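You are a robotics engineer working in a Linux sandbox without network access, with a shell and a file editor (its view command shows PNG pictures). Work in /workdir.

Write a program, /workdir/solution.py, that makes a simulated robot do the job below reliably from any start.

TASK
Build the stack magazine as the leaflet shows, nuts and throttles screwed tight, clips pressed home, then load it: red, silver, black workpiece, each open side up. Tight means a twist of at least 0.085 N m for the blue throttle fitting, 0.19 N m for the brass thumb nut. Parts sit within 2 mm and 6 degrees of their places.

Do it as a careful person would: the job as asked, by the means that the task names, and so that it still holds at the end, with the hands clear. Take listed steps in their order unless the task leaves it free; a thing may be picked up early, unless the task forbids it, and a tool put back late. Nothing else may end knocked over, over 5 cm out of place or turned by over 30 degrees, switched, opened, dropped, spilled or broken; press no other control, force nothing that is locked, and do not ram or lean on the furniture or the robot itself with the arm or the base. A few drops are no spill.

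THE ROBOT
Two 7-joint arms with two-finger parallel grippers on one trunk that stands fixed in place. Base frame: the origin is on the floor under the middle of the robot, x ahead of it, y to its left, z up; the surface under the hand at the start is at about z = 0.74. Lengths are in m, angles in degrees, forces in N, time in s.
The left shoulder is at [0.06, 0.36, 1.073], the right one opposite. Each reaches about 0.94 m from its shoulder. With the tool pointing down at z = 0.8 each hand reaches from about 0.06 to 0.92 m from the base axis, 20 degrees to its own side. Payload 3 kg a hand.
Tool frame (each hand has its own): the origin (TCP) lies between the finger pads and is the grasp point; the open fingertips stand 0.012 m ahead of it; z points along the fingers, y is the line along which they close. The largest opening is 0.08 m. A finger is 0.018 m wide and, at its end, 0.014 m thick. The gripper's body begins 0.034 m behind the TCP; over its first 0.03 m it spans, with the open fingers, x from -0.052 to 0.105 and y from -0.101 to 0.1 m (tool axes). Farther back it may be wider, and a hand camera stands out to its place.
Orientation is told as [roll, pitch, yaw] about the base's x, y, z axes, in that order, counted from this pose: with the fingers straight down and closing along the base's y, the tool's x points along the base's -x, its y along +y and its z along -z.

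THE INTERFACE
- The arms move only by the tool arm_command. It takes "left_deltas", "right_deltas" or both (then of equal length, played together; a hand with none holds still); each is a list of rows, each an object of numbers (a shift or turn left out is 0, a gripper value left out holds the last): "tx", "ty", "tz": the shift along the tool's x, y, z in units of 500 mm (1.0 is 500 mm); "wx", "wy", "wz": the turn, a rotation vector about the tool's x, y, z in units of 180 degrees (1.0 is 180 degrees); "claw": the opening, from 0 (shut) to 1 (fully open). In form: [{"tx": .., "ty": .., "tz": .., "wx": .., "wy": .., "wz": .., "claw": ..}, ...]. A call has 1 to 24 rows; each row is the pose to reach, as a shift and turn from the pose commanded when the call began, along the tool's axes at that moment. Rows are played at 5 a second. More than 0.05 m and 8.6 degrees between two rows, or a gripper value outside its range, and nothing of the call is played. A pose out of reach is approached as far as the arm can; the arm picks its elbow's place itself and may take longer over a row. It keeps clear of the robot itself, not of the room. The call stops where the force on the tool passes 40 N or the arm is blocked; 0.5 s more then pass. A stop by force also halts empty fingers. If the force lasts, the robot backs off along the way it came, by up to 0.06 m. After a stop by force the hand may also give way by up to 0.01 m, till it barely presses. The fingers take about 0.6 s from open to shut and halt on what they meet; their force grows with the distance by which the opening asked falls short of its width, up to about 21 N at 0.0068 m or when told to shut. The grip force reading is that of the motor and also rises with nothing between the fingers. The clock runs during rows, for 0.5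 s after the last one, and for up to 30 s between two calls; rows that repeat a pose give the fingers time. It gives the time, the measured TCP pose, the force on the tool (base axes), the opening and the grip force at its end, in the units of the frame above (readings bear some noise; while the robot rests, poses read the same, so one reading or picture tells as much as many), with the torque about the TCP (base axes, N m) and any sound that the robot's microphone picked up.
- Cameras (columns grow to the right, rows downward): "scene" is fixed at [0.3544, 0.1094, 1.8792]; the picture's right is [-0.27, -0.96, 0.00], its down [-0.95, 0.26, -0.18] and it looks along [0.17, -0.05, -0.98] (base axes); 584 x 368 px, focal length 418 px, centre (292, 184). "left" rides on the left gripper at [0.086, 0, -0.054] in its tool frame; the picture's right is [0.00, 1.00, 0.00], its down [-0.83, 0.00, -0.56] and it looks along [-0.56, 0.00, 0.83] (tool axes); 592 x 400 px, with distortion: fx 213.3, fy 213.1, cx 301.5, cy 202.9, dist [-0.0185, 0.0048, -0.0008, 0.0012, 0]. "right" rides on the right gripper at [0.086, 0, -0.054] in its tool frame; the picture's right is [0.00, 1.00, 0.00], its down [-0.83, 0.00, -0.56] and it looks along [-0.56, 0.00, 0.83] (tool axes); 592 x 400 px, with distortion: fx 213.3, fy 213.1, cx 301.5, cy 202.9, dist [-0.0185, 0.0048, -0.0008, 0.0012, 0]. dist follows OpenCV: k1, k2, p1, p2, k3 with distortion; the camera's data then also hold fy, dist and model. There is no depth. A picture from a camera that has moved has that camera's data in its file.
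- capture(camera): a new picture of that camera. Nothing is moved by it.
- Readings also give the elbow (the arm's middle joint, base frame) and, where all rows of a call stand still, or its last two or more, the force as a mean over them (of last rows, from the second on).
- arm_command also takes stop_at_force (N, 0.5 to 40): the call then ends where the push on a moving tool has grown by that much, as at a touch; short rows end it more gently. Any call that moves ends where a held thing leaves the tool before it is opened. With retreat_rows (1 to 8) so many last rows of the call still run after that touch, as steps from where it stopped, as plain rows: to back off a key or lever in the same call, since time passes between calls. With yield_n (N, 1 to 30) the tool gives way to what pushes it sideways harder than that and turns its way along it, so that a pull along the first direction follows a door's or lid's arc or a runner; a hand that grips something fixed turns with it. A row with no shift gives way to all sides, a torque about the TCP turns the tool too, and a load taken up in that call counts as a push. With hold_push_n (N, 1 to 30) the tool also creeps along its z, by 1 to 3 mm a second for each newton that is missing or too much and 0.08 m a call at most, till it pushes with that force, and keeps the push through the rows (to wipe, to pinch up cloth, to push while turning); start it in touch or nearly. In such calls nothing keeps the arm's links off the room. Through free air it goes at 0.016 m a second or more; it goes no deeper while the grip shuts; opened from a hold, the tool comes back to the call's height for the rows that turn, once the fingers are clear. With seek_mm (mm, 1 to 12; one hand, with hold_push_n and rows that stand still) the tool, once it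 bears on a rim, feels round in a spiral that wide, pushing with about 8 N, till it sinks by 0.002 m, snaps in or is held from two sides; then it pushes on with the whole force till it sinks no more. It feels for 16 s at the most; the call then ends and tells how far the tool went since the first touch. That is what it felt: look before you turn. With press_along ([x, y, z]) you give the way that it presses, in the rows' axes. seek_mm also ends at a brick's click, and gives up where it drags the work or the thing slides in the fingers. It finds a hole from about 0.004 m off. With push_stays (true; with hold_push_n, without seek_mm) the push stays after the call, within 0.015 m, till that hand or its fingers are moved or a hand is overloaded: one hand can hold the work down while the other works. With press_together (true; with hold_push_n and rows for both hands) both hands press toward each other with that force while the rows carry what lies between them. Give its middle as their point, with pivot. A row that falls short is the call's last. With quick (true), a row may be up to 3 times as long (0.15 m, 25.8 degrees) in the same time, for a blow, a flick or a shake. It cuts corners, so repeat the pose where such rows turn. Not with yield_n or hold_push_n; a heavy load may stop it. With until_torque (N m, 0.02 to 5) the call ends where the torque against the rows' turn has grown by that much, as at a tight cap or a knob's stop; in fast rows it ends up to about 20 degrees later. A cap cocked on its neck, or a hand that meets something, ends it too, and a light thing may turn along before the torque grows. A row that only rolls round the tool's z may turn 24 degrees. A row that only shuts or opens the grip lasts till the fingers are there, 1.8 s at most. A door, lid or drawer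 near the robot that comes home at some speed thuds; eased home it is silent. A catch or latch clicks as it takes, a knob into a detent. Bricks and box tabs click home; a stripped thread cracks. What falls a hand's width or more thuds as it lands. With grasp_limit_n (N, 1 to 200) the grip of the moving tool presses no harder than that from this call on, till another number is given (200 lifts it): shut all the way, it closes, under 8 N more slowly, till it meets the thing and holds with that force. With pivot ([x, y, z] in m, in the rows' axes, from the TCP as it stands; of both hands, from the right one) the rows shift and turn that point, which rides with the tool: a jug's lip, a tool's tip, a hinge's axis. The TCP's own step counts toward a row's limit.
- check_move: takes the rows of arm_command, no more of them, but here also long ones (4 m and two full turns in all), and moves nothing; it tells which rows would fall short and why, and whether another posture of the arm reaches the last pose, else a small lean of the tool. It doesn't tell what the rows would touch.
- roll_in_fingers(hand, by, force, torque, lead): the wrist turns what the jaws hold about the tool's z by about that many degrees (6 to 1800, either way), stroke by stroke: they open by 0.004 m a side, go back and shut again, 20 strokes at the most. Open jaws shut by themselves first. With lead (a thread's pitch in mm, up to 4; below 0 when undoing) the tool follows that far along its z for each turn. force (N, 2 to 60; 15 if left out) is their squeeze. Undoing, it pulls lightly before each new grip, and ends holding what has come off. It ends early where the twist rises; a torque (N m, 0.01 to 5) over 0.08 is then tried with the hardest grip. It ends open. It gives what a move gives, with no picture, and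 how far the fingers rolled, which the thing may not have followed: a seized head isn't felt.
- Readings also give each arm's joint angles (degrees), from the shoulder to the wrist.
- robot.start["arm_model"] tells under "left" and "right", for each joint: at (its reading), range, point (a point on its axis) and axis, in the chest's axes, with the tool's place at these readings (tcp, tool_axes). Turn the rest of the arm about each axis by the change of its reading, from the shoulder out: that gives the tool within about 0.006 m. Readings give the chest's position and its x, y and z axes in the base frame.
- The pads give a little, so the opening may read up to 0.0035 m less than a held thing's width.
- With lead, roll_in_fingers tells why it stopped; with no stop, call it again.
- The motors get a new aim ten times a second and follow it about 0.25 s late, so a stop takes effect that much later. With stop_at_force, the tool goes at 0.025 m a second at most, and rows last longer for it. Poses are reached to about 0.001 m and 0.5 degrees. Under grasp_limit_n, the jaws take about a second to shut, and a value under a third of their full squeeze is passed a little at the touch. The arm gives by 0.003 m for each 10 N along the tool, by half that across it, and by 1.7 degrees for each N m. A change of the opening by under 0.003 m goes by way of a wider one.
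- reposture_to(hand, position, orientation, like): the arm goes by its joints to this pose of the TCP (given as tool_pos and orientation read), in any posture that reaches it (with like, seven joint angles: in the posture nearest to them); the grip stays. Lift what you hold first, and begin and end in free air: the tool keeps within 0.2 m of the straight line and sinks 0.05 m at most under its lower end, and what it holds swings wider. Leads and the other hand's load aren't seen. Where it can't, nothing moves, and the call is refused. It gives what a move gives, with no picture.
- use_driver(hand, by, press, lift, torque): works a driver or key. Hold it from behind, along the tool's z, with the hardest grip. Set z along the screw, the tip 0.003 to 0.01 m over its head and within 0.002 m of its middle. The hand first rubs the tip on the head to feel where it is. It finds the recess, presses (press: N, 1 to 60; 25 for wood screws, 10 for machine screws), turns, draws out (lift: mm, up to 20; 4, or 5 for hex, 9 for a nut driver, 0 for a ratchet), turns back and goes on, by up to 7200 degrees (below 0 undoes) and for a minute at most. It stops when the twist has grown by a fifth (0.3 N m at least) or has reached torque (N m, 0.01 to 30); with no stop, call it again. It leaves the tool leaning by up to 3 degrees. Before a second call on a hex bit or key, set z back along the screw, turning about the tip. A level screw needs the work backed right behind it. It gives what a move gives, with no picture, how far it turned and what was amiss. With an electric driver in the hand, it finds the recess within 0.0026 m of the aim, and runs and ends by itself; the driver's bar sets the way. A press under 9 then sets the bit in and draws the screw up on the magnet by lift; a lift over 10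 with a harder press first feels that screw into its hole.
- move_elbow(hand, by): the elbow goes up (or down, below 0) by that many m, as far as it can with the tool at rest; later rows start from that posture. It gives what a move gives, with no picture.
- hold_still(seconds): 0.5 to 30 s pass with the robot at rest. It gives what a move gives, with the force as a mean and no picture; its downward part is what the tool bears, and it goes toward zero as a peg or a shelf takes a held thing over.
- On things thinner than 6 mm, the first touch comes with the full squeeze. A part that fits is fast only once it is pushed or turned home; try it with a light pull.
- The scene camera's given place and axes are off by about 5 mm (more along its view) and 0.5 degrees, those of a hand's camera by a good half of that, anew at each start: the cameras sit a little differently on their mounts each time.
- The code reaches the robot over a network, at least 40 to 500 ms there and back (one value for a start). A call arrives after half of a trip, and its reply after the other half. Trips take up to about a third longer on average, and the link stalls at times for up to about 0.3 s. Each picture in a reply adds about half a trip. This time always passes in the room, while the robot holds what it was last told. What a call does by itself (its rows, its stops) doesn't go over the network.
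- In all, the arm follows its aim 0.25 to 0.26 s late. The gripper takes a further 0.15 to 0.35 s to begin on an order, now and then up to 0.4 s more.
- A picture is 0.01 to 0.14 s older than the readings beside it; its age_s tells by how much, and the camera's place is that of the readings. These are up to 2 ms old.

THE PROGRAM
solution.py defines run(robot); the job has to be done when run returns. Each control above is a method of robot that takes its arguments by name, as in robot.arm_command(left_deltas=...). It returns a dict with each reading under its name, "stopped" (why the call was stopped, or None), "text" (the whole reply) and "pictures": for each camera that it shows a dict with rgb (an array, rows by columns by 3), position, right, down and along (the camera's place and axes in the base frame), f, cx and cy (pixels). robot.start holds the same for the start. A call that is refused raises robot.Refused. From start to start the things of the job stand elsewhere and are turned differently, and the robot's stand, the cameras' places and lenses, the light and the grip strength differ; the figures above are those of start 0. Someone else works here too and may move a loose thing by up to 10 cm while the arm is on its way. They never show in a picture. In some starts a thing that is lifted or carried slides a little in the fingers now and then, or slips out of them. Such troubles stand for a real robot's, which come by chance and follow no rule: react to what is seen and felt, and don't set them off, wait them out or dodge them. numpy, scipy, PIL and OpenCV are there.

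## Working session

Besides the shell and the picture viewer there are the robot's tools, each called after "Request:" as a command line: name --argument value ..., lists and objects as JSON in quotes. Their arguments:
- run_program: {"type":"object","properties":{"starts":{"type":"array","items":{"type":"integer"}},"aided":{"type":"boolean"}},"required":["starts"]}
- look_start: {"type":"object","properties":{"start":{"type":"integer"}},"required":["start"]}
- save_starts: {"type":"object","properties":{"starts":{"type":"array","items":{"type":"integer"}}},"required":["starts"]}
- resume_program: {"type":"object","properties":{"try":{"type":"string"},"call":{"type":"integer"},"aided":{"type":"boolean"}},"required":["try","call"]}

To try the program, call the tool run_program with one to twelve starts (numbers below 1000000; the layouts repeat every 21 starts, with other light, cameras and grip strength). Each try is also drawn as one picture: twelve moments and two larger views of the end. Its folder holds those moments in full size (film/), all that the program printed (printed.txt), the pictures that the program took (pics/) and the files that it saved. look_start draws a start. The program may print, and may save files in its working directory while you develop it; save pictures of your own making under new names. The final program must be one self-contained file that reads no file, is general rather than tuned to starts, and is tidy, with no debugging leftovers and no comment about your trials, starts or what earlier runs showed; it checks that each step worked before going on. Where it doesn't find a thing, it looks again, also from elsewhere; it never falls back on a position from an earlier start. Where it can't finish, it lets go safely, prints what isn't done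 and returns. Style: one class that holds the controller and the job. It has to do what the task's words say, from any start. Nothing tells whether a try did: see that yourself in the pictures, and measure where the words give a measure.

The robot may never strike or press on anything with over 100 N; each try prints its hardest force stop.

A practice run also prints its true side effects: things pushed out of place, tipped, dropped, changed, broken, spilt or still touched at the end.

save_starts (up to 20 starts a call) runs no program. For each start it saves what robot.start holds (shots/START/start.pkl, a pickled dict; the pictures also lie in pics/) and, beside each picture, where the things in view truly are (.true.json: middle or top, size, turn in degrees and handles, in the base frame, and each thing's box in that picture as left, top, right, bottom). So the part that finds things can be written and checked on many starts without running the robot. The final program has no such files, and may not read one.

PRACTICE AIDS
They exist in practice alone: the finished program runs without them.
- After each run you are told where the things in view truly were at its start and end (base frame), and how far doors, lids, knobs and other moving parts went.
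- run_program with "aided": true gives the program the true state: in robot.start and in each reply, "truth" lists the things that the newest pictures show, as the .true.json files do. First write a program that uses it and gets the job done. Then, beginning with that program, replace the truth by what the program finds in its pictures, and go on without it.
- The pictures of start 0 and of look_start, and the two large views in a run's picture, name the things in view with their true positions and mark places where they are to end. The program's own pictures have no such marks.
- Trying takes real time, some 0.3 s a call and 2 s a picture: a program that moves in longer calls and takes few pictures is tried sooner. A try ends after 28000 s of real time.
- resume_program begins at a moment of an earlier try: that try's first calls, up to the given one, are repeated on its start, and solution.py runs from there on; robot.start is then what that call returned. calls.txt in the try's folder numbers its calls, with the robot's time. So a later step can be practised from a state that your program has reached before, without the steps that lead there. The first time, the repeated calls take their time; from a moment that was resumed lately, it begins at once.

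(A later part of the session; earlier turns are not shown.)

```bash
cd /workdir/dev; sed -n 1,400p src/d_job.py
```

```text
class Assembler:
    """Drives both arms through the leaflet's steps and keeps track of where every loose part is."""

    def __init__(self, robot):
        self.robot = robot
        self.readings = dict(robot.start)
        self.mounts = {hand: MOUNT.copy() for hand in HANDS}
        self.tones = {}
        self.parts, self.done = [], []
        self.furniture = np.zeros(SPOTS.shape[:2], np.float32)
        self.plate = self.free = self.load = None
        self.clips_home = 0

    # ------------------------------------------------------------ arms

    def call(self, control, **arguments):
        """Works one of the robot's controls; counts the clips that snap in or pop out, and notices a lost load."""
        reply = getattr(self.robot, control)(**arguments)
        self.readings.update(reply)
        sounds = str(reply.get("heard", ""))
        self.clips_home += sounds.count("snap") - sounds.count("pop")
        if self.load and self.gap(self.load.hand) < max(self.load.width - 0.006, 0.001):
            self.note_slip()
        return reply

    def note_slip(self):
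        """The fingers have closed further: the held part hangs by a thin piece at its top, or it has fallen."""
        part, tool = self.load, self.tool(self.load.hand)
        part.frame = tool @ part.held
        if self.gap(part.hand) > 0.0015:
            part.frame = raised(part.frame, tool[2, 3] - 0.008 - bounds(part.shape, part.frame)[1][2])
            part.held, part.width = inv(tool) @ part.frame, self.gap(part.hand) + 0.001
        else:
            part.lost, self.load = True, None
        raise RuntimeError(f"the {part.name} slipped in the fingers")

    def tool(self, hand):
        rotation = Rotation.from_euler("xyz", self.readings[f"{hand}_orientation"], degrees=True).as_matrix()
        return pose(self.readings[f"{hand}_tool_pos"], rotation) @ DOWN

    def gap(self, hand):
        return self.readings[f"{hand}_finger_gap"]

    def play(self, paths, gap=None, **options):
        """Sends each hand along its poses, counted from where it is measured to be; False if the call was stopped."""
        origins = {hand: self.tool(hand) for hand in paths}
        for first in range(0, len(next(iter(paths.values()))), 24):
            rows = {}
            for hand, path in paths.items():
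                goals = path[first:first + 24]
                steps = [untwist(inv(origins[hand]) @ goal) / np.repeat([0.5, np.pi], 3) for goal in goals]
                rows[f"{hand}_deltas"] = [dict(zip(("tx", "ty", "tz", "wx", "wy", "wz"), map(float, s))) for s in steps]
                if gap is not None:
                    rows[f"{hand}_deltas"][0]["claw"] = float(np.clip(gap / 0.08, 0, 1))
                origins[hand] = goals[-1]
            stopped = self.call("arm_command", **rows, **options)["stopped"]
            if stopped or any(norm((self.tool(hand) - origins[hand])[:3, 3]) > 0.015 for hand in paths):
                return False
        return True

    def line(self, hand, goal, stride):
        start = self.tool(hand)
        way, spin = (goal - start)[:3, 3], untwist(inv(start) @ goal)[3:]
        count = int(max(norm(way) / stride, np.degrees(norm(spin)) / 6)) + 1
        return [shift(*way * k / count) @ start @ twist(np.r_[0, 0, 0, spin * k / count]) for k in range(1, count + 1)]

    def move(self, hand, goal, stride=0.015, **options):
        return self.play({hand: self.line(hand, goal, stride)}, **options)

    def lift(self, hand, height, stride=0.015, **options):
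        return self.move(hand, raised(self.tool(hand), height), stride, **options)

    def set_gap(self, hand, gap):
        self.play({hand: [self.tool(hand)]}, gap)

    def press(self, hand, force, trail=np.zeros((3, 3)), **options):
        """Lets the hand creep straight down until it pushes with this force, and keep that up through a trail of shifts."""
        tool = self.tool(hand)
        self.play({hand: [shift(*way) @ tool for way in trail]}, hold_push_n=force, press_along=(-tool[2, :3]).tolist(), **options)

    def heights(self, *without):
        return with_parts(self.furniture, [p for p in self.parts if not any(p is other for other in without)])

    def follow_route(self, hand, goal, gap=None):
        """An empty hand goes high over the table; one that carries a part goes lower and more slowly."""
        points, floor, stride = hand_points(round(max(self.gap(hand), gap or 0), 3)), 0.08, 0.04
        if self.load and self.load.hand == hand:
            points, floor, stride = np.r_[points, apply(self.load.held, skin(self.load.shape, 0.008))], 0.025, 0.025
        heights = np.maximum(padded(self.heights(self.load))[-1], TABLE + floor)
        return self.play({hand: route(hand, self.tool(hand), goal, points, heights, stride)}, gap)

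    def travel(self, hand, goal, gap=None):
        """Takes the hand to a pose, over and round whatever is in the way; an arm that is wound up is unwound first."""
        for attempt in range(3):
            if attempt or abs(self.readings[f"{hand}_joint angles"][2]) > 75:
                aloft = tool_at((0.62, 0.3 * side_of(hand), 1.05), (0, 0, 0), 0)
                self.lift(hand, 0.04)
                self.follow_route(hand, aloft)
                self.call("reposture_to", hand=hand, position=aloft[:3, 3].tolist(), orientation=[0, 0, 0],
                          like=[0, 10, 0, 115, 0, 55, 0])
            if self.follow_route(hand, goal, gap):
                return
        raise RuntimeError(f"the {hand} arm was held up on its way")

    def park(self, hand):
        rest = tool_at((0.58, 0.56 * side_of(hand), 1.05), (0, 0, 0), 0)
        if norm((self.tool(hand) - rest)[:3, 3]) > 0.03:
            self.travel(hand, rest)

    def approach(self, hand, goal):
        """Clears the other arm away and takes this one's open hand to the goal."""
        self.park(other_hand(hand))
        self.travel(hand, goal, None if self.load else 0.08)

    # ------------------------------------------------------------ eyes

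    def look(self, hand):
        picture = self.robot.capture(camera=hand)["pictures"][hand]
        axes = np.array([picture["right"], picture["down"], picture["along"]]).T
        told = pose(picture["position"], Rotation.from_matrix(axes).as_matrix()) @ inv(MOUNT)
        apart = untwist(inv(told) @ self.tool(hand))
        image = cv2.GaussianBlur(np.float32(picture["rgb"]), (0, 0), 0.6)
        view = Record(hand=hand, tool=told @ twist(apart / 2 * (norm(apart[:3]) < 0.0015)), mount=self.mounts[hand],
                      gap=self.gap(hand), image=image, level=float(np.median(image)), fx=picture["f"],
                      fy=picture.get("fy", picture["f"]), cx=picture["cx"], cy=picture["cy"],
                      dist=picture.get("dist", np.zeros(5)))
        if hand in self.tones:
            label_colours(view, self.tones[hand])
        return view

    def look_from(self, hand, point, yaw):
        """A view with the fingers straight down at this point, or as near to it as the arm reaches."""
        goal = tool_at(point, (0, 0, 0), yaw)
        while stretch(hand, goal) > 0.69:
            goal = shift(-0.01) @ goal
        self.approach(hand, goal)
        return self.look(hand)

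    def look_down(self, hand, point):
        """A view with the camera itself at this point and the fingers straight down."""
        tools = [shift(*point) @ turn("z", yaw) @ DOWN @ shift(*-MOUNT[:3, 3]) for yaw in range(0, 360, 15)]
        maps = padded(self.heights())
        self.approach(hand, min(tools, key=lambda tool: (pose_cost(hand, tool, hand_points(0.08), maps), stretch(hand, tool))))
        return self.look(hand)

    def look_round(self, point):
        """Three views of the table round a point."""
        hand = self.load.hand if self.load else nearer_hand(point)
        x, y = max(point[0], 0.42), np.clip(point[1], -0.45, 0.45)
        return [self.look_from(hand, (x + ahead, y + aside, TABLE + 0.17), 0)
                for ahead, aside in ((-0.03, 0.09), (0.07, 0), (-0.03, -0.09))]

    def scan(self):
        """Views of the whole table, from both hands at once."""
        views = []
        for x, y in ((0.38, 0.42), (0.38, 0.17), (0.58, 0.17), (0.76, 0.17), (0.76, 0.41), (0.58, 0.42)):
            paths = {hand: self.line(hand, tool_at((x, y * side_of(hand), 1.045), (0, 0, 0), 0), 0.04) for hand in HANDS}
            rows = max(map(len, paths.values())) + 1
            self.play({hand: path + path[-1:] * (rows - len(path)) for hand, path in paths.items()})
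            views += [self.look(hand) for hand in HANDS]
        return views

    def others(self, part):
        return [p for p in self.parts if p is not part and not p.lost and distance(p.frame, part.frame) < 0.35]

    def search(self, part, views, area, stances, count=3, levels=(0,), hints=()):
        """Places that look like the part, the likeliest first: in the area, in these stances and at these levels."""
        others = [p for p in self.parts if p is not part and not p.lost]
        below = np.float32(with_parts(np.zeros_like(self.furniture), [p for p in others if p.carrier is not part]))
        below, nearby = cv2.erode(below, disc(1)), cv2.dilate(below, disc(6))
        cell, guesses = 0.002 if KINDS[part.name].grips else 0.004, [(0.5, hint) for hint in hints]
        for stance, level in product(stances, levels):
            guesses += match_shape(part.shape, raised(stance, level), views, area,
                                   KINDS[part.name].period if upright(stance) else 360, count - bool(level), cell,
                                   lambda spots: nearby[cells(spots)] > level - 0.01)
        if part.name in ("pusher", "sensor"):
            guesses += [(score, turned_about(part.shape, frame)) for score, frame in guesses]
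        taken = [p.frame for p in others if p.name == part.name]
        taken += [self.plate.frame @ step.seat for step in self.done if step.name == part.name]
        found = []
        for score, guess in guesses:
            frame = laid_on(part.shape, guess, below) if len(levels) > 1 else guess
            propped = len(levels) > 1 and (bounds(part.shape, frame)[0][2] > TABLE + 0.001 or np.abs(frame[2, :3]).max() < 0.9999)
            trial = rate(part, frame, nearest_views(views, frame), PROPPED if propped else slack_of(frame), others)
            points = apply(trial.frame, skin(part.shape, 0.01))
            sunk = TABLE + np.median(below[cells(points)]) - points[:, 2].min() > 0.006
            misses = sum(norm((trial.frame - place)[:3, 3]) < 0.008 for place in part.misses)
            trial.score = score - 0.15 * (int(propped) + (not upright(frame)) + 2 * sunk + misses)
            if all(norm((trial.frame - place)[:3, 3]) > 0.012 for place in taken):
                found.append(trial)
        return sorted(found, key=lambda trial: -trial.merit - trial.score)

    def survey(self):
        """Finds all parts and obstacles, and how each camera sits on its hand."""
        views = self.scan()
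        for hand in HANDS:
            self.tones[hand] = table_tone([view for view in views if view.hand == hand])
        for view in views:
            label_colours(view, self.tones[view.hand])
        self.parts = []
        self.plate = self.enlist("plate", views)
        if self.plate.lost:
            raise RuntimeError("the plate is not to be seen")
        self.furniture, self.free = map_furniture(views, self.parts, self.plate)
        x, y = self.plate.frame[:2, 3]
        for hand, (yaw, aside) in product(HANDS, ((75, 0.11), (0, 0.1), (-75, 0.15))):
            views.append(self.look_from(hand, (x - 0.01, y + aside * side_of(hand), 0.88), yaw * side_of(hand)))
        calibrate(self.mounts, self.parts, views, (10, 10, 8, 6, 4, 3, 2.5))
        holder = self.enlist("holder", views)
        self.parts += [new_part("reed", holder.frame @ shift(x, 0, 0.021), holder) for x in (-0.023, 0.023)]
        for name in KINDS:
            for _ in range(KINDS[name].count - sum(part.name == name for part in self.parts)):
                self.enlist(name, views)
        self.find_lost()
        seen = [part for part in self.parts if not part.lost]
        calibrate(self.mounts, [p for p in seen if p.name in ("plate", "rail", "bridge", "stop")], views, (3, 2.5, 2.5))
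        self.furniture, self.free = map_furniture(views, seen, self.plate)

    def enlist(self, name, views):
        """Adds a part of this kind to the known ones, as lost if the views don't show it clearly."""
        part = new_part(name, TABLE_MIDDLE)
        found = self.search(part, views, WORK_AREA, [np.eye(4)], KINDS[name].count + 2)
        part.lost = not found or found[0].merit + found[0].score < LIKELY
        part.frame = found[0].frame if found else part.frame
        self.parts.append(part)
        return part

    def settle(self, part, frame):
        """Takes note of a part's place, and of that of the parts that it carries."""
        for rider in self.parts:
            if rider.carrier is part:
                rider.frame, rider.lost = frame @ inv(part.frame) @ rider.frame, False
        part.frame, part.lost = frame, False

    def locate(self, part):
        """Looks for a part that is not where it was: first round that place, then over the whole table."""
        views = self.look_round(part.frame[:3, 3])
        if part.carrier:
            carriers = self.search(part.carrier, views, around(part.carrier.frame, 0.15), [np.eye(4)])
            if carriers and carriers[0].merit > LIKELY and distance(carriers[0].frame, part.carrier.frame) > 0.004:
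                return self.settle(part.carrier, carriers[0].frame)
        stances, hints = [np.eye(4)], []
        if KINDS[part.name].grips:
            stances = rests(part.name)
            hints = [shift(x, y) @ part.frame for x, y in product((0, -0.009, 0.009), repeat=2) if self.lies_on_plate(part)]
        levels = LEVELS if KINDS[part.name].grips else (0,)
        found = self.search(part, views, around(part.frame, 0.2), stances, 3, levels, hints)
        if not found or found[0].merit + found[0].score < SURE:
            for hand in HANDS:
                self.park(hand)
            found += self.search(part, views + self.scan(), WORK_AREA, stances, 3, levels)
        best = max(found, key=lambda trial: trial.merit + trial.score, default=None)
        if best and best.merit + best.score > LIKELY:
            part.confirmed = distance(part.frame, best.frame) < 0.005
            part.carrier = part.carrier if part.confirmed else None
            self.settle(part, best.frame)

    def find_lost(self):
        for part in self.parts:
            if part.lost:
                self.locate(part)
        if self.plate.lost:
            raise RuntimeError("the plate is not to be seen")

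    def recognise(self, part, view):
        """Takes the part's exact place from a close view; False if the view doesn't show it there."""
        others, frame = self.others(part), part.frame
        kept = rate(part, frame, [view], slack_of(frame), others)
        nearby = self.search(part, [view], around(frame, 0.05), [shift(*-frame[:2, 3], -TABLE) @ frame], 1)
        best = max([kept] + [trial for trial in nearby if trial.merit > kept.merit + 0.1], key=lambda trial: trial.merit)
        if best.support < (0.4 if upright(frame) else 0.25) or best.colour < 0.3:
            part.lost = True
            part.misses.append(frame)
            return False
        trials = [best] + [rate(part, best.frame @ roll, [view], PROPPED, others) for roll in lookalikes(part.name)]
        best = max(trials, key=lambda trial: trial.merit + 0.08 * (trial is trials[0]) + 0.25 * markings(trial, view))
        if part.name == "sensor" and upright(best.frame) and arrow_skew(best, view) > 0:
            best.frame = best.frame @ turn("z", 180)
        if part.name.endswith("workpiece"):
            best.frame = open_end_found(best, view)
        self.settle(part, best.frame)
        return True

    def check_neighbours(self, part, view):
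        """Marks the parts near this one as lost if the view shows that they are gone; True if all are in place."""
        gone = [other for other in self.others(part) if distance(other.frame, part.frame) < 0.2
                and not other.confirmed and vanished(other, view, self.others(other))]
        for other in gone:
            other.lost = True
        return not gone

    def track_plate(self, view):
        """Takes the plate's place from a view, or looks for it if it has been moved; False in that case."""
        trial = rate(self.plate, self.plate.frame, [view], (4, 4, 0, 0, 0, 2), self.others(self.plate))
        if trial.support < 0.5 or distance(trial.frame, self.plate.frame) > 0.002:
            again = [rate(self.plate, trial.frame @ nudge, [view], (4, 4, 0, 0, 0, 2), self.others(self.plate)) for nudge in NUDGES]
            trial = max([trial] + again, key=lambda trial: trial.support)
        if trial.support < 0.3:
            self.plate.lost = True
            self.find_lost()
            return False
        self.settle(self.plate, trial.frame)
        return True

    # ------------------------------------------------------------ planning

    def target(self, step):
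        """Where the step's part is to be let go, in the base frame."""
        return raised(self.plate.frame @ step.seat, step.fall)

    def places(self, step, maps, ways=None):
        """The ways to hold the step's part at its place, by default those with a firm grip."""
        ways = [way for way in grips(step.name, 0) if way.cost < LOOSE_GRIP] if ways is None else ways
        return holds(step.name, self.target(step), product(HANDS, ways), maps)

    def free_spots(self, part, rest, heights, shun):
        """Frames on the bare table where the part could rest, each with a cost for being crowded or out of the way."""
        room = cv2.distanceTransform(np.uint8((heights == 0) & (self.free > 0)), cv2.DIST_L2, 3) * CELL
        footprint, found = skin(part.shape, 0.01), []
        yaws = range(0, (KINDS[part.name].period or 1) if upright(rest) else 360, 30)
        for x, y in product(np.arange(0.34, 0.82, 0.02), np.arange(-0.4, 0.41, 0.02)):
            place = shift(x, y, TABLE)
            if room[cells(place[:3, 3])] < 0.02 or (shun and distance(place, shun.frame) < 0.18):
                continue
            way = distance(place, part.frame) + distance(place, self.plate.frame)
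            far = max(max(norm(place[:2, 3] - shoulder(hand)[:2]) for hand in HANDS) - 0.74, 0)
            for spot in (place @ turn("z", yaw) @ rest for yaw in yaws):
                space = room[cells(apply(spot, footprint))].min()
                if space > 0.012:
                    found.append((spot, 0.04 / min(space, 0.03) + 3 * way + 10 * far))
        found.sort(key=lambda item: item[1])
        return found[:30] + found[30::max(len(found) // 120, 1)]

    def plan_relay(self, part, picks, rest, seconds=(), shun=None):
        """How to set the part down on the table as in `rest`, where one of the second holds can take it up again."""
        heights = self.heights(part)
        maps, plans = padded(heights), []
        for spot, crowding in self.free_spots(part, rest, heights, shun) if picks else ():
            onward = min((second.cost + take.cost for second in seconds
                          for take in holds(part.name, spot, [(second.hand, second.grip)], maps)), default=np.inf)
            for pick in best_of_each_hand(picks) if onward < np.inf or not seconds else ():
                for put in holds(part.name, spot, [(pick.hand, pick.grip)], maps):
                    cost = pick.cost + put.cost - put.grip.cost + crowding + (onward if seconds else 0)
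                    plans.append(new_plan(cost + KINDS[part.name].relay, part, pick, spot))
        return cheapest(plans)

    def plan_aside(self, part, shun):
        """How to move a part as it lies to a free spot, away from another one."""
        rest = rests(part.name)[rest_of(part.name, part.frame)]
        return self.plan_relay(part, picks_at(part.name, part.frame, padded(self.heights(part))), rest, shun=shun)

    def plan_righting(self, part, step, maps):
        """How to give a toppled part a quarter turn, or to move it to where there is room for that."""
        index = rest_of(part.name, part.frame)
        turned, turning = quarter_turn(part.name, index)
        turns = holds(part.name, part.frame, product(HANDS, turning), maps)
        places = self.places(step, maps, turning) if upright(turned) and not (KINDS[part.name].period or step.fall) else []
        seconds = [Record(hand=hand, grip=way, cost=20) for hand, way in product(HANDS, turning)
                   if apply(turned @ way.pose, hand_points(way.gap))[:, 2].min() > 0.0015]
        return (direct_plan(part, turns, places) or self.plan_relay(part, turns, turned)
                or self.plan_relay(part, picks_at(part.name, part.frame, maps), rests(part.name)[index], seconds))

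    def plan(self, part, step, *without):
        """How to take the part up: for its place in one go, or else for a free spot where it can be gripped anew."""
        maps = padded(self.heights(part, *without))
        if rest_of(part.name, part.frame):
            return self.plan_righting(part, step, maps)
        picks, places = picks_at(part.name, part.frame, maps), self.places(step, maps)
        for place in places:
            place.cost *= 2
        direct = direct_plan(part, picks, places)
        if not places or (direct and direct.cost < picks[0].cost + places[0].cost + KINDS[part.name].relay + 2):
            return direct
        return cheapest([direct, self.plan_relay(part, picks, np.eye(4), best_of_each_hand(places))])

    def plan_drawing(self, part, *without):
        """How to draw a part that no grip suits to where one does, or at least toward the middle of the table."""
        before, after, plans = padded(self.heights(*without)), padded(self.heights(part, *without)), []
        floor, long = bounds(part.shape, part.frame)[0][2], size(part.name, np.eye(4))[0] > 90 and abs(part.frame[2, 0]) < 0.1
        for stroke in strokes(part) if long else shoves(part):
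            swept = cells(np.concatenate([apply(frame, skin(part.shape, 0.008)) for frame in stroke.frames]))
            if after[0][swept].max() > floor + 0.004 or not self.free[swept].all():
                continue
            way = fingertip_way((stroke.trail[0], before), (stroke.trail[8], after), (stroke.trail[-1], after))
            picks = picks_at(part.name, stroke.frames[-1], after) if way else []
            gain = distance(part.frame, TABLE_MIDDLE) - distance(stroke.frames[-1], TABLE_MIDDLE)
            if picks or (way and gain > 0.01):
                cost = AWKWARD / 2 + stroke.cost + way.cost + (picks[0].cost if picks else 2 * AWKWARD) - 100 * gain
                plans.append(new_plan(cost, part, way, stroke=stroke))
        return cheapest(plans)

    def plan_clearing(self, part, step):
        """How to take a loose part out of the way that keeps the hand from this one or from its place."""
        def apart(other):
            return min(distance(other.frame, part.frame), distance(other.frame, self.target(step)) + 0.05)

        near = [other for other in self.loose() if other is not part and not other.carrier and apart(other) < 0.22]
        plans = []
```

```bash
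cd /workdir/dev; sed -n 401,805p src/d_job.py
```

```text
        for other in sorted(near, key=apart)[:4]:
            after = self.plan(part, step, other) or self.plan_drawing(part, other)
            plan = after and self.plan_aside(other, part)
            if plan:
                plan.cost += after.cost
                plans.append(plan)
        return cheapest(plans)

    def loose(self):
        return [part for part in self.parts if KINDS[part.name].grips and not part.lost]

    def lies_on_plate(self, part):
        points = apply(inv(self.plate.frame) @ part.frame, skin(part.shape, 0.01))
        return np.any(np.all(np.abs(points[:, :2]) < (0.176, 0.044), 1))

    def next_move(self, step):
        """The best way to get on with the step; what has fallen on the plate comes first."""
        plan = cheapest(self.plan(part, step) if part.name == step.name else self.plan_aside(part, self.plate)
                        for part in self.loose() if self.lies_on_plate(part))
        if plan:
            return plan
        spares = [part for part in self.loose() if part.name == step.name]
        plan = cheapest(self.plan(part, step) for part in spares)
        if not plan or (plan.cost > AWKWARD and upright(plan.part.frame)):
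            plan = cheapest([plan, *map(self.plan_drawing, spares), *(self.plan_clearing(part, step) for part in spares)])
        if not plan:
            raise RuntimeError(f"no hand can get at the {step.name}" if spares else f"no {step.name} is to be seen")
        return plan

    # ------------------------------------------------------------ handling

    def aim(self, part, hand, planned):
        """Looks at the part from over a pose planned for it; returns that pose as the look corrects it, None if it is far out."""
        relative = inv(part.frame) @ planned
        self.approach(hand, raised(planned, 0.06))
        view = self.look(hand)
        if not self.recognise(part, view) or not self.check_neighbours(part, view):
            return None
        goal = min((part.frame @ spin @ relative for spin in spins(part.name)), key=lambda goal: angle(inv(planned) @ goal))
        return goal if angle(inv(planned) @ goal) < 12 and distance(planned, goal) < 0.012 else None

    def rub(self, hand, start, trail, push):
        """Takes shut fingertips down to a pose and along a trail from there, pushing down on what they meet if asked."""
        self.move(hand, raised(start, 0.015), gap=0, stop_at_force=6)
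        self.move(hand, raised(start, -0.01 if push else 0), 0.002, stop_at_force=2)
        if push:
            self.press(hand, push, trail[1:] - trail[0])
        else:
            self.play({hand: [shift(*way) @ self.tool(hand) for way in trail[1:] - trail[0]]}, stop_at_force=8)

    def draw(self, part, way, stroke):
        """Draws a part over the table with the fingertips and looks where it has got to."""
        start = self.aim(part, way.hand, shift(*stroke.trail[0]) @ way.pose)
        if start is not None:
            self.rub(way.hand, start, stroke.trail, stroke.push)
            self.settle(part, laid_on(part.shape, stroke.frames[-1], self.heights(part)))
            self.withdraw(way.hand)
            self.recognise(part, self.look(way.hand))

    def pick(self, part, hold):
        """Grips the part and lifts it; False if a close look or the fingers tell that it lies otherwise than planned."""
        hand, grip = hold.hand, hold.grip
        goal = self.aim(part, hand, part.frame @ hold.spin @ grip.pose)
        if goal is None:
            return False
        self.move(hand, raised(goal, 0.03), gap=grip.gap, stop_at_force=10)
        if self.move(hand, raised(goal, 0.007), 0.005, stop_at_force=6):
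            self.move(hand, goal, 0.003, stop_at_force=6)
        if (self.tool(hand) - goal)[2, 3] < 0.003:
            self.set_gap(hand, 0)
        width = self.gap(hand) + 0.001
        if not -0.004 - 0.004 * (not upright(part.frame)) < width - grip.width < 0.004:
            self.set_gap(hand, grip.gap)
            self.lift(hand, 0.06)
            return False
        part.held = inv(self.tool(hand)) @ goal @ inv(grip.pose)
        part.held[1, 3] = inv(grip.pose)[1, 3]
        part.hand, part.width, part.carrier, part.misses, self.load = hand, width, None, [], part
        self.lift(hand, 0.025, 0.01)
        return True

    def measure_held(self, view):
        """Finds how the held part sits in the fingers, where it may have slid or, if it is long, swung."""
        part = self.load
        guesses = [slide @ part.held for slide in SLIDES]
        if size(part.name, np.eye(4))[0] > 120:
            guesses += [turn("y", swing) @ part.held for swing in (-8, 8)]
            guesses += [part.held @ shift(x * MM) for x in (-24, -12, 12, 24)]
        slack = (2, 0.3, 1.5, 1, 3 if KINDS[part.name].period else 1, 1)
        trials = [rate(part, view.tool @ guess, [view], slack, self.others(part), view.tool) for guess in guesses]
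        part.frame = max(trials, key=lambda trial: trial.merit + 0.08 * (trial is trials[0])).frame
        part.held = inv(view.tool) @ part.frame

    def best_spin(self, frame):
        """The turn of the held part at this frame that suits the arm best."""
        part = self.load
        maps, points = padded(self.heights(part)), hand_points(round(part.width + 0.008, 3))
        tools = [(spin, frame @ spin @ inv(part.held)) for spin in spins(part.name)]
        return min(tools, key=lambda item: (pose_cost(part.hand, item[1], points, maps), stretch(part.hand, item[1])
                                            + abs(wrist_turn(part.hand, item[1])) / 1000))[0]

    def release(self):
        part, self.load = self.load, None
        part.frame = self.tool(part.hand) @ part.held
        self.set_gap(part.hand, part.width + 0.008)
        self.withdraw(part.hand)

    def withdraw(self, hand):
        self.lift(hand, 0.03, 0.008)
        self.lift(hand, 0.03, gap=0.08)

    def put_down(self, spot):
        part, hand = self.load, self.load.hand
        spot = spot @ self.best_spin(spot)
        self.travel(hand, raised(spot @ inv(part.held), 0.025))
        self.measure_held(self.look(hand))
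        goal = spot @ inv(part.held)
        room = apply(goal, hand_points(round(part.width, 3)))[:, 2].min() - TABLE - 0.001
        if self.move(hand, raised(goal, 0.006), 0.005, stop_at_force=5):
            self.move(hand, raised(goal, -min(room, 0.005)), 0.002, stop_at_force=3)
        self.release()
        part.frame = shift(*(part.frame - spot)[:2, 3], TABLE - bounds(part.shape, spot)[0][2]) @ spot

    def let_go(self):
        """Sets a part that is still in the hand down on a free spot."""
        part = self.load
        if part:
            self.lift(part.hand, KINDS[part.name].entry + 0.01, 0.01)
            grip = Record(pose=inv(part.held), gap=round(part.width + 0.008, 3), cost=0)
            rest = rests(part.name)[rest_of(part.name, self.tool(part.hand) @ part.held)]
            plan = self.plan_relay(part, [Record(hand=part.hand, grip=grip, cost=0)], rest)
            if not plan:
                raise RuntimeError(f"there is no room to set the {part.name} down")
            self.put_down(plan.spot)

    def draw_plate_near(self):
        """Pulls the bare plate toward the robot by a stud, as long as a hand would be cramped at one of its places."""
        for _ in range(2):
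            maps = padded(with_parts(self.furniture, [self.plate]))
            if self.done or all(any(place.cost < CRAMPED for place in self.places(step, maps)) for step in LEAFLET):
                return
            stud = self.plate.frame @ shift(*STUD)
            ways = [grip(np.eye(4), (0, 19, yaw, 12, 0), pitch) for yaw, pitch in product(range(0, 360, 45), PITCHES)]
            for hold in holds("plate", stud, product(HANDS, ways), padded(self.heights()))[:1]:
                hand, goal = hold.hand, stud @ hold.grip.pose
                self.approach(hand, raised(goal, 0.06))
                self.move(hand, goal, 0.005, gap=hold.grip.gap, stop_at_force=6)
                self.set_gap(hand, 0)
                self.move(hand, shift(-0.022) @ self.tool(hand), 0.003, stop_at_force=25)
                self.plate.frame = shift(*(self.tool(hand) - goal)[:2, 3]) @ self.plate.frame
                self.set_gap(hand, hold.grip.gap)
                self.withdraw(hand)
                self.plate.lost = True
                self.find_lost()

    def fetch(self, step):
        """Gets a part for this step into a hand, in a grip that will do at its place."""
        for _ in range(12):
            self.find_lost()
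            plan = self.next_move(step)
            if plan.stroke:
                self.draw(plan.part, plan.hold, plan.stroke)
            elif self.pick(plan.part, plan.hold):
                if plan.spot is None:
                    return plan.part
                self.put_down(plan.spot)
        raise RuntimeError(f"the {step.name} could not be picked up")

    # ------------------------------------------------------------ the job

    def real_seat(self, step, view, slack, nudges=(np.eye(4),)):
        """Where the view shows the part of a step that is done."""
        rest = Record(shape=assembly([done for done in self.done if done is not step and not done.fall]), frame=self.plate.frame)
        seat, others = self.plate.frame @ step.seat, [rest, self.load] if self.load else [rest]
        trials = [rate(new_part(step.name, seat), seat @ nudge, [view], slack, others) for nudge in nudges]
        best = max(trials, key=lambda trial: trial.merit + 0.03 * (trial is trials[0]))
        return best.frame if best.support > 0.35 else seat

    def exact_target(self, step, view):
        """The step's target, moved along with the part that it lies on; by half if it is to fall through onto the plate."""
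        if not step.base:
            return self.target(step)
        base = next(done for done in self.done if done.name == step.base)
        seat = self.plate.frame @ base.seat
        offset = untwist(inv(seat) @ self.real_seat(base, view, (1, 1, 0, 0, 0, 0.5)))
        return seat @ twist(offset / 2 if step.fall else offset) @ inv(seat) @ self.target(step)

    def line_up(self, step):
        """Brings the held part just over its place and returns the tool's pose at which it would be there."""
        part, hand, entry = self.load, self.load.hand, KINDS[step.name].entry
        for _ in range(4):
            spin = self.best_spin(self.target(step))
            above = raised(self.target(step) @ spin @ inv(part.held), entry + 0.02)
            if distance(above, self.tool(hand)) < 0.01 and angle(inv(above) @ self.tool(hand)) < 10:
                self.move(hand, above, 0.008)
            else:
                self.travel(hand, above)
            view = self.look(hand)
            self.measure_held(view)
            if self.track_plate(view):
                goal = self.exact_target(step, view) @ spin @ inv(part.held)
                if distance(goal, above) < 0.006 and angle(inv(goal) @ above) < 4:
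                    self.move(hand, raised(goal, entry + 0.009), 0.004, stop_at_force=8)
                    self.move(hand, raised(goal, entry + 0.003), 0.002, stop_at_force=8)
                    return goal
        raise RuntimeError(f"the {step.name} could not be lined up")

    def insert(self, step):
        """Lowers the held part into its place by feel and lets it go there."""
        hand, kind = self.load.hand, KINDS[step.name]

        def short():
            return (self.tool(hand) - goal)[2, 3]

        def snapped():
            return kind.clips and self.clips_home > clips_before

        for attempt in range(3):
            goal, clips_before = raised(self.line_up(step), kind.thread), self.clips_home
            self.move(hand, raised(goal, 0 if step.fall else -0.005), 0.003, stop_at_force=5)
            levers = step.name == "throttle" and not attempt
            for feeling in [{}] + [{"seek_mm": 3}] * (0 if levers else 2):
                if short() > 0.002 and not snapped():
                    self.press(hand, 6 if step.fall or kind.thread else 10, **feeling)
            if kind.clips and not snapped() and short() < kind.entry - 0.002:
                self.lift(hand, -short() - 0.008, 0.003, stop_at_force=18)
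            leeway = 0.002 if kind.clips or kind.thread else 0.003 + 0.0025 * attempt
            if snapped() or (short() < leeway and distance(self.tool(hand), goal) < 0.004):
                if step.fall or step.name == "pusher":
                    self.centre(step)
                elif step.name == "rail":
                    outward = self.plate.frame[:3, 1] * np.sign(step.seat[1, 3])
                    self.move(hand, shift(*0.002 * outward) @ self.tool(hand), 0.0005, stop_at_force=2.5)
                return self.release()
            clips_before = self.clips_home
            came_out = self.lift(hand, kind.entry + 0.005 - short(), 0.001 if kind.thread else 0.004,
                                 stop_at_force=10 if kind.thread else 15)
            if kind.thread and (not came_out or self.clips_home < clips_before):
                self.press(hand, 6)
                return self.release()
        raise RuntimeError(f"the {step.name} would not go in")

    def centre(self, step):
        """Shifts a held part that has play in its place to the middle of it."""
        part, hand = self.load, self.load.hand
        if not step.fall:
            self.lift(hand, 0.004, 0.003)
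        view = self.look(hand)
        self.measure_held(view)
        self.track_plate(view)
        error = self.exact_target(step, view) @ inv(part.frame)
        squared = turn("z", heading(error) if KINDS[part.name].period else 0) @ shift(*-part.frame[:2, 3])
        goal = shift(*apply(error, part.frame[:3, 3])[:2]) @ squared @ self.tool(hand)
        for _ in range(4):
            if distance(self.tool(hand), goal) > 0.0005:
                self.move(hand, goal, 0.003, stop_at_force=3)
        if not step.fall:
            self.lift(hand, -0.008, 0.002, stop_at_force=4)

    def clips_open(self):
        return self.clips_home < sum(KINDS[step.name].clips for step in self.done)

    def secure_clips(self):
        """If a clip has popped, draws each clipped part over its seat and presses it, until one has snapped home again."""
        clipped = [step for step in self.done if KINDS[step.name].clips]
        for step in clipped[:1] + clipped:
            if not self.clips_open():
                return
            top = UP * (top_view(SHAPES[step.name], np.eye(4), np.zeros((1, 1, 2)))[1].item() + 0.004)
            point = apply(self.plate.frame @ step.seat, top)
            way = fingertip_way((point, padded(self.heights())))
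            if way:
                self.approach(way.hand, raised(shift(*point) @ way.pose, 0.05))
                view = self.look(way.hand)
                self.track_plate(view)
                real = self.real_seat(step, view, (4, 1, 2, 1, 1, 1), [shift(x * MM) for x in (0, -4, 4, -8, 8)])
                home = apply(self.plate.frame @ step.seat, top)
                trail = np.linspace(apply(real, top), 2 * home - apply(real, top), 7)
                self.rub(way.hand, shift(*trail[0]) @ way.pose, trail, 4)
                self.press(way.hand, 12)
                self.withdraw(way.hand)

    def straddle(self, part, hand, height):
        """Brings the open fingers down round a nut or a throttle; returns how much higher they stay if they must lean.

        At a throttle they keep a little toward the end stop, as a pull the other way levers the cylinder out of its clips.
        """
        point = np.r_[part.frame[:2, 3], height] + 0.0012 * self.plate.frame[:3, 0] * (part.name == "throttle")
        outward = np.cross(point - shoulder(hand), UP)
        leans = [np.radians(degrees) * outward / norm(outward) for degrees in range(15)]
        lean = next((lean for lean in leans if stretch(hand, tool_at(point, lean, 0)) < 0.708), leans[-1])
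        goal = raised(tool_at(point, lean, middle_yaw(hand, point)), 0.02 * norm(lean))
        self.approach(hand, raised(goal, 0.03))
        self.move(hand, raised(goal, 0.012), 0.005, gap=(KINDS[part.name].grips[0][3] + 14) * MM, stop_at_force=6)
        self.move(hand, goal, 0.003, stop_at_force=6)
        return goal[2, 3] - height

    def screw(self, part, step):
        """Turns a nut or a throttle on its thread until the twist has twice reached its torque; returns the hand."""
        kind, hand, seat = KINDS[part.name], nearer_hand(part.frame[:3, 3]), self.target(step)[2, 3]
        self.secure_clips()
        stops, spare = 0, self.straddle(part, hand, seat + kind.turn_at + kind.thread / 2)
        for _ in range(int(kind.thread / (2 * LEAD * MM)) + 6):
            height = seat + kind.turn_at + max(part.frame[2, 3] - seat, 0) / 2 + spare
            for _ in range(2):
                if abs(height - self.tool(hand)[2, 3]) > 0.0006:
                    self.lift(hand, height - self.tool(hand)[2, 3], 0.002, stop_at_force=6)
            start, clips_before = self.tool(hand), self.clips_home
            reply = self.call("roll_in_fingers", hand=hand, by=720, force=60, torque=kind.torque, lead=LEAD)
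            drift, told = shift(*(self.tool(hand) - start)[:2, 3]), reply["stopped"] or ""
            self.plate.frame = drift @ self.plate.frame
            part.frame = raised(drift @ part.frame, -float(reply.get("fingers rolled", 0)) / 360 * LEAD * MM)
            slip = re.search(r"at about ([\d.]+) N m", told)
            stops += "torque asked for" in told or bool(slip and float(slip[1]) >= 0.9 * kind.torque)
            amiss = told and not slip and "torque asked for" not in told
            if stops == 2 or amiss or self.clips_home < clips_before:
                break
        self.set_gap(hand, (kind.grips[0][3] + 14) * MM)
        self.withdraw(hand)
        if stops < 2:
            raise RuntimeError(f"the {part.name} did not come tight")
        return hand

    def inspect(self, part, step, hand, highest=0.0):
        """Checks with the camera that the part sits at its place, or at most this much over it."""
        if step.fall:
            return self.inspect_load(part, step, hand)
        view = self.look(hand)
        self.track_plate(view)
        seat = self.plate.frame @ step.seat
        trials = [rate(part, raised(seat, rise), [view], (1.5, 1.5, 2, 1.5, 1.5, 2), self.others(part))
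                  for rise in (highest, 0, 0.004, 0.008)]
        best = max(trials, key=lambda trial: trial.merit + 0.1 * (trial is trials[0]))
        part.lost = best.colour < 0.3 or best.support < 0.4
        if part.lost:
            raise RuntimeError(f"the {part.name} did not stay in its place")
        part.frame = best.frame
        if max(distance(best.frame, seat), best.frame[2, 3] - seat[2, 3] - highest) > 0.0025:
            raise RuntimeError(f"the {part.name} does not sit home")

    def inspect_load(self, part, step, hand):
        """Looks down the tube: the workpiece must show there, with its rims at its seat and not caught higher up."""
        view = self.look_down(hand, (self.plate.frame @ step.seat)[:3, 3] + 0.14 * UP)
        self.track_plate(view)
        part.frame = self.plate.frame @ step.seat
        part.lost = (agreement(part, [view]) or 0) < 0.3
        if part.lost:
            raise RuntimeError(f"the {part.name} is not in the tube")
        home, *caught = (max(fit(Record(name=part.name, shape=part.shape[1:], frame=part.frame @ shift(x, y, rise)), [view],
                                 (1.5, 1.5, 1.5, 2, 2, 0), (3, 2.5, 2.5)) for x, y in product((-0.001, 0.001), repeat=2))
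                         for rise in (0, 0.023, step.fall))
        if max(caught) > home + 0.18:
            raise RuntimeError(f"the {part.name} is caught in the tube")

    def in_place(self, step):
        """A part that already sits in the step's place, or on its thread there, after an earlier attempt."""
        point, thread = self.target(step)[:3, 3], KINDS[step.name].thread
        for part in self.parts:
            if part.name == step.name and distance(part.frame, self.target(step)) < 0.03:
                hand = nearer_hand(point)
                self.look_from(hand, point + UP * (0.09 + thread), middle_yaw(hand, point))
                with suppress(RuntimeError):
                    self.inspect(part, step, hand, thread)
                    return part
        return None

    def mount(self, step):
        part, thread = self.in_place(step), KINDS[step.name].thread
        if not part:
            part = self.fetch(step)
            self.insert(step)
            self.inspect(part, step, part.hand, thread)
        if thread:
            self.inspect(part, step, self.screw(part, step))
        self.parts = [other for other in self.parts if other is not part]
        self.done.append(step)
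        self.plate.shape = assembly([done for done in self.done if not done.fall])

    def persist(self, task, *arguments):
        """Does a task, and after a mishap puts down what is held and tries again."""
        for attempts_left in reversed(range(ATTEMPTS)):
            try:
                self.let_go()
                return task(*arguments)
            except (RuntimeError, self.robot.Refused):
                if not attempts_left:
                    raise

    def run(self):
        try:
            self.persist(self.survey)
            self.persist(self.draw_plate_near)
            for step in LEAFLET[len(self.done):]:
                self.persist(self.mount, step)
                self.persist(self.secure_clips)
            print("Not done: a clip would not snap home." if self.clips_open() else "The magazine is built and loaded.")
        except (RuntimeError, self.robot.Refused) as trouble:
            print(f"Stopped: {trouble}. Not done: {', '.join(step.name for step in LEAFLET[len(self.done):])}.")
        for hand in HANDS:
            with suppress(RuntimeError, self.robot.Refused):
                self.persist(self.park, hand)


def run(robot):
    Assembler(robot).run()
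```

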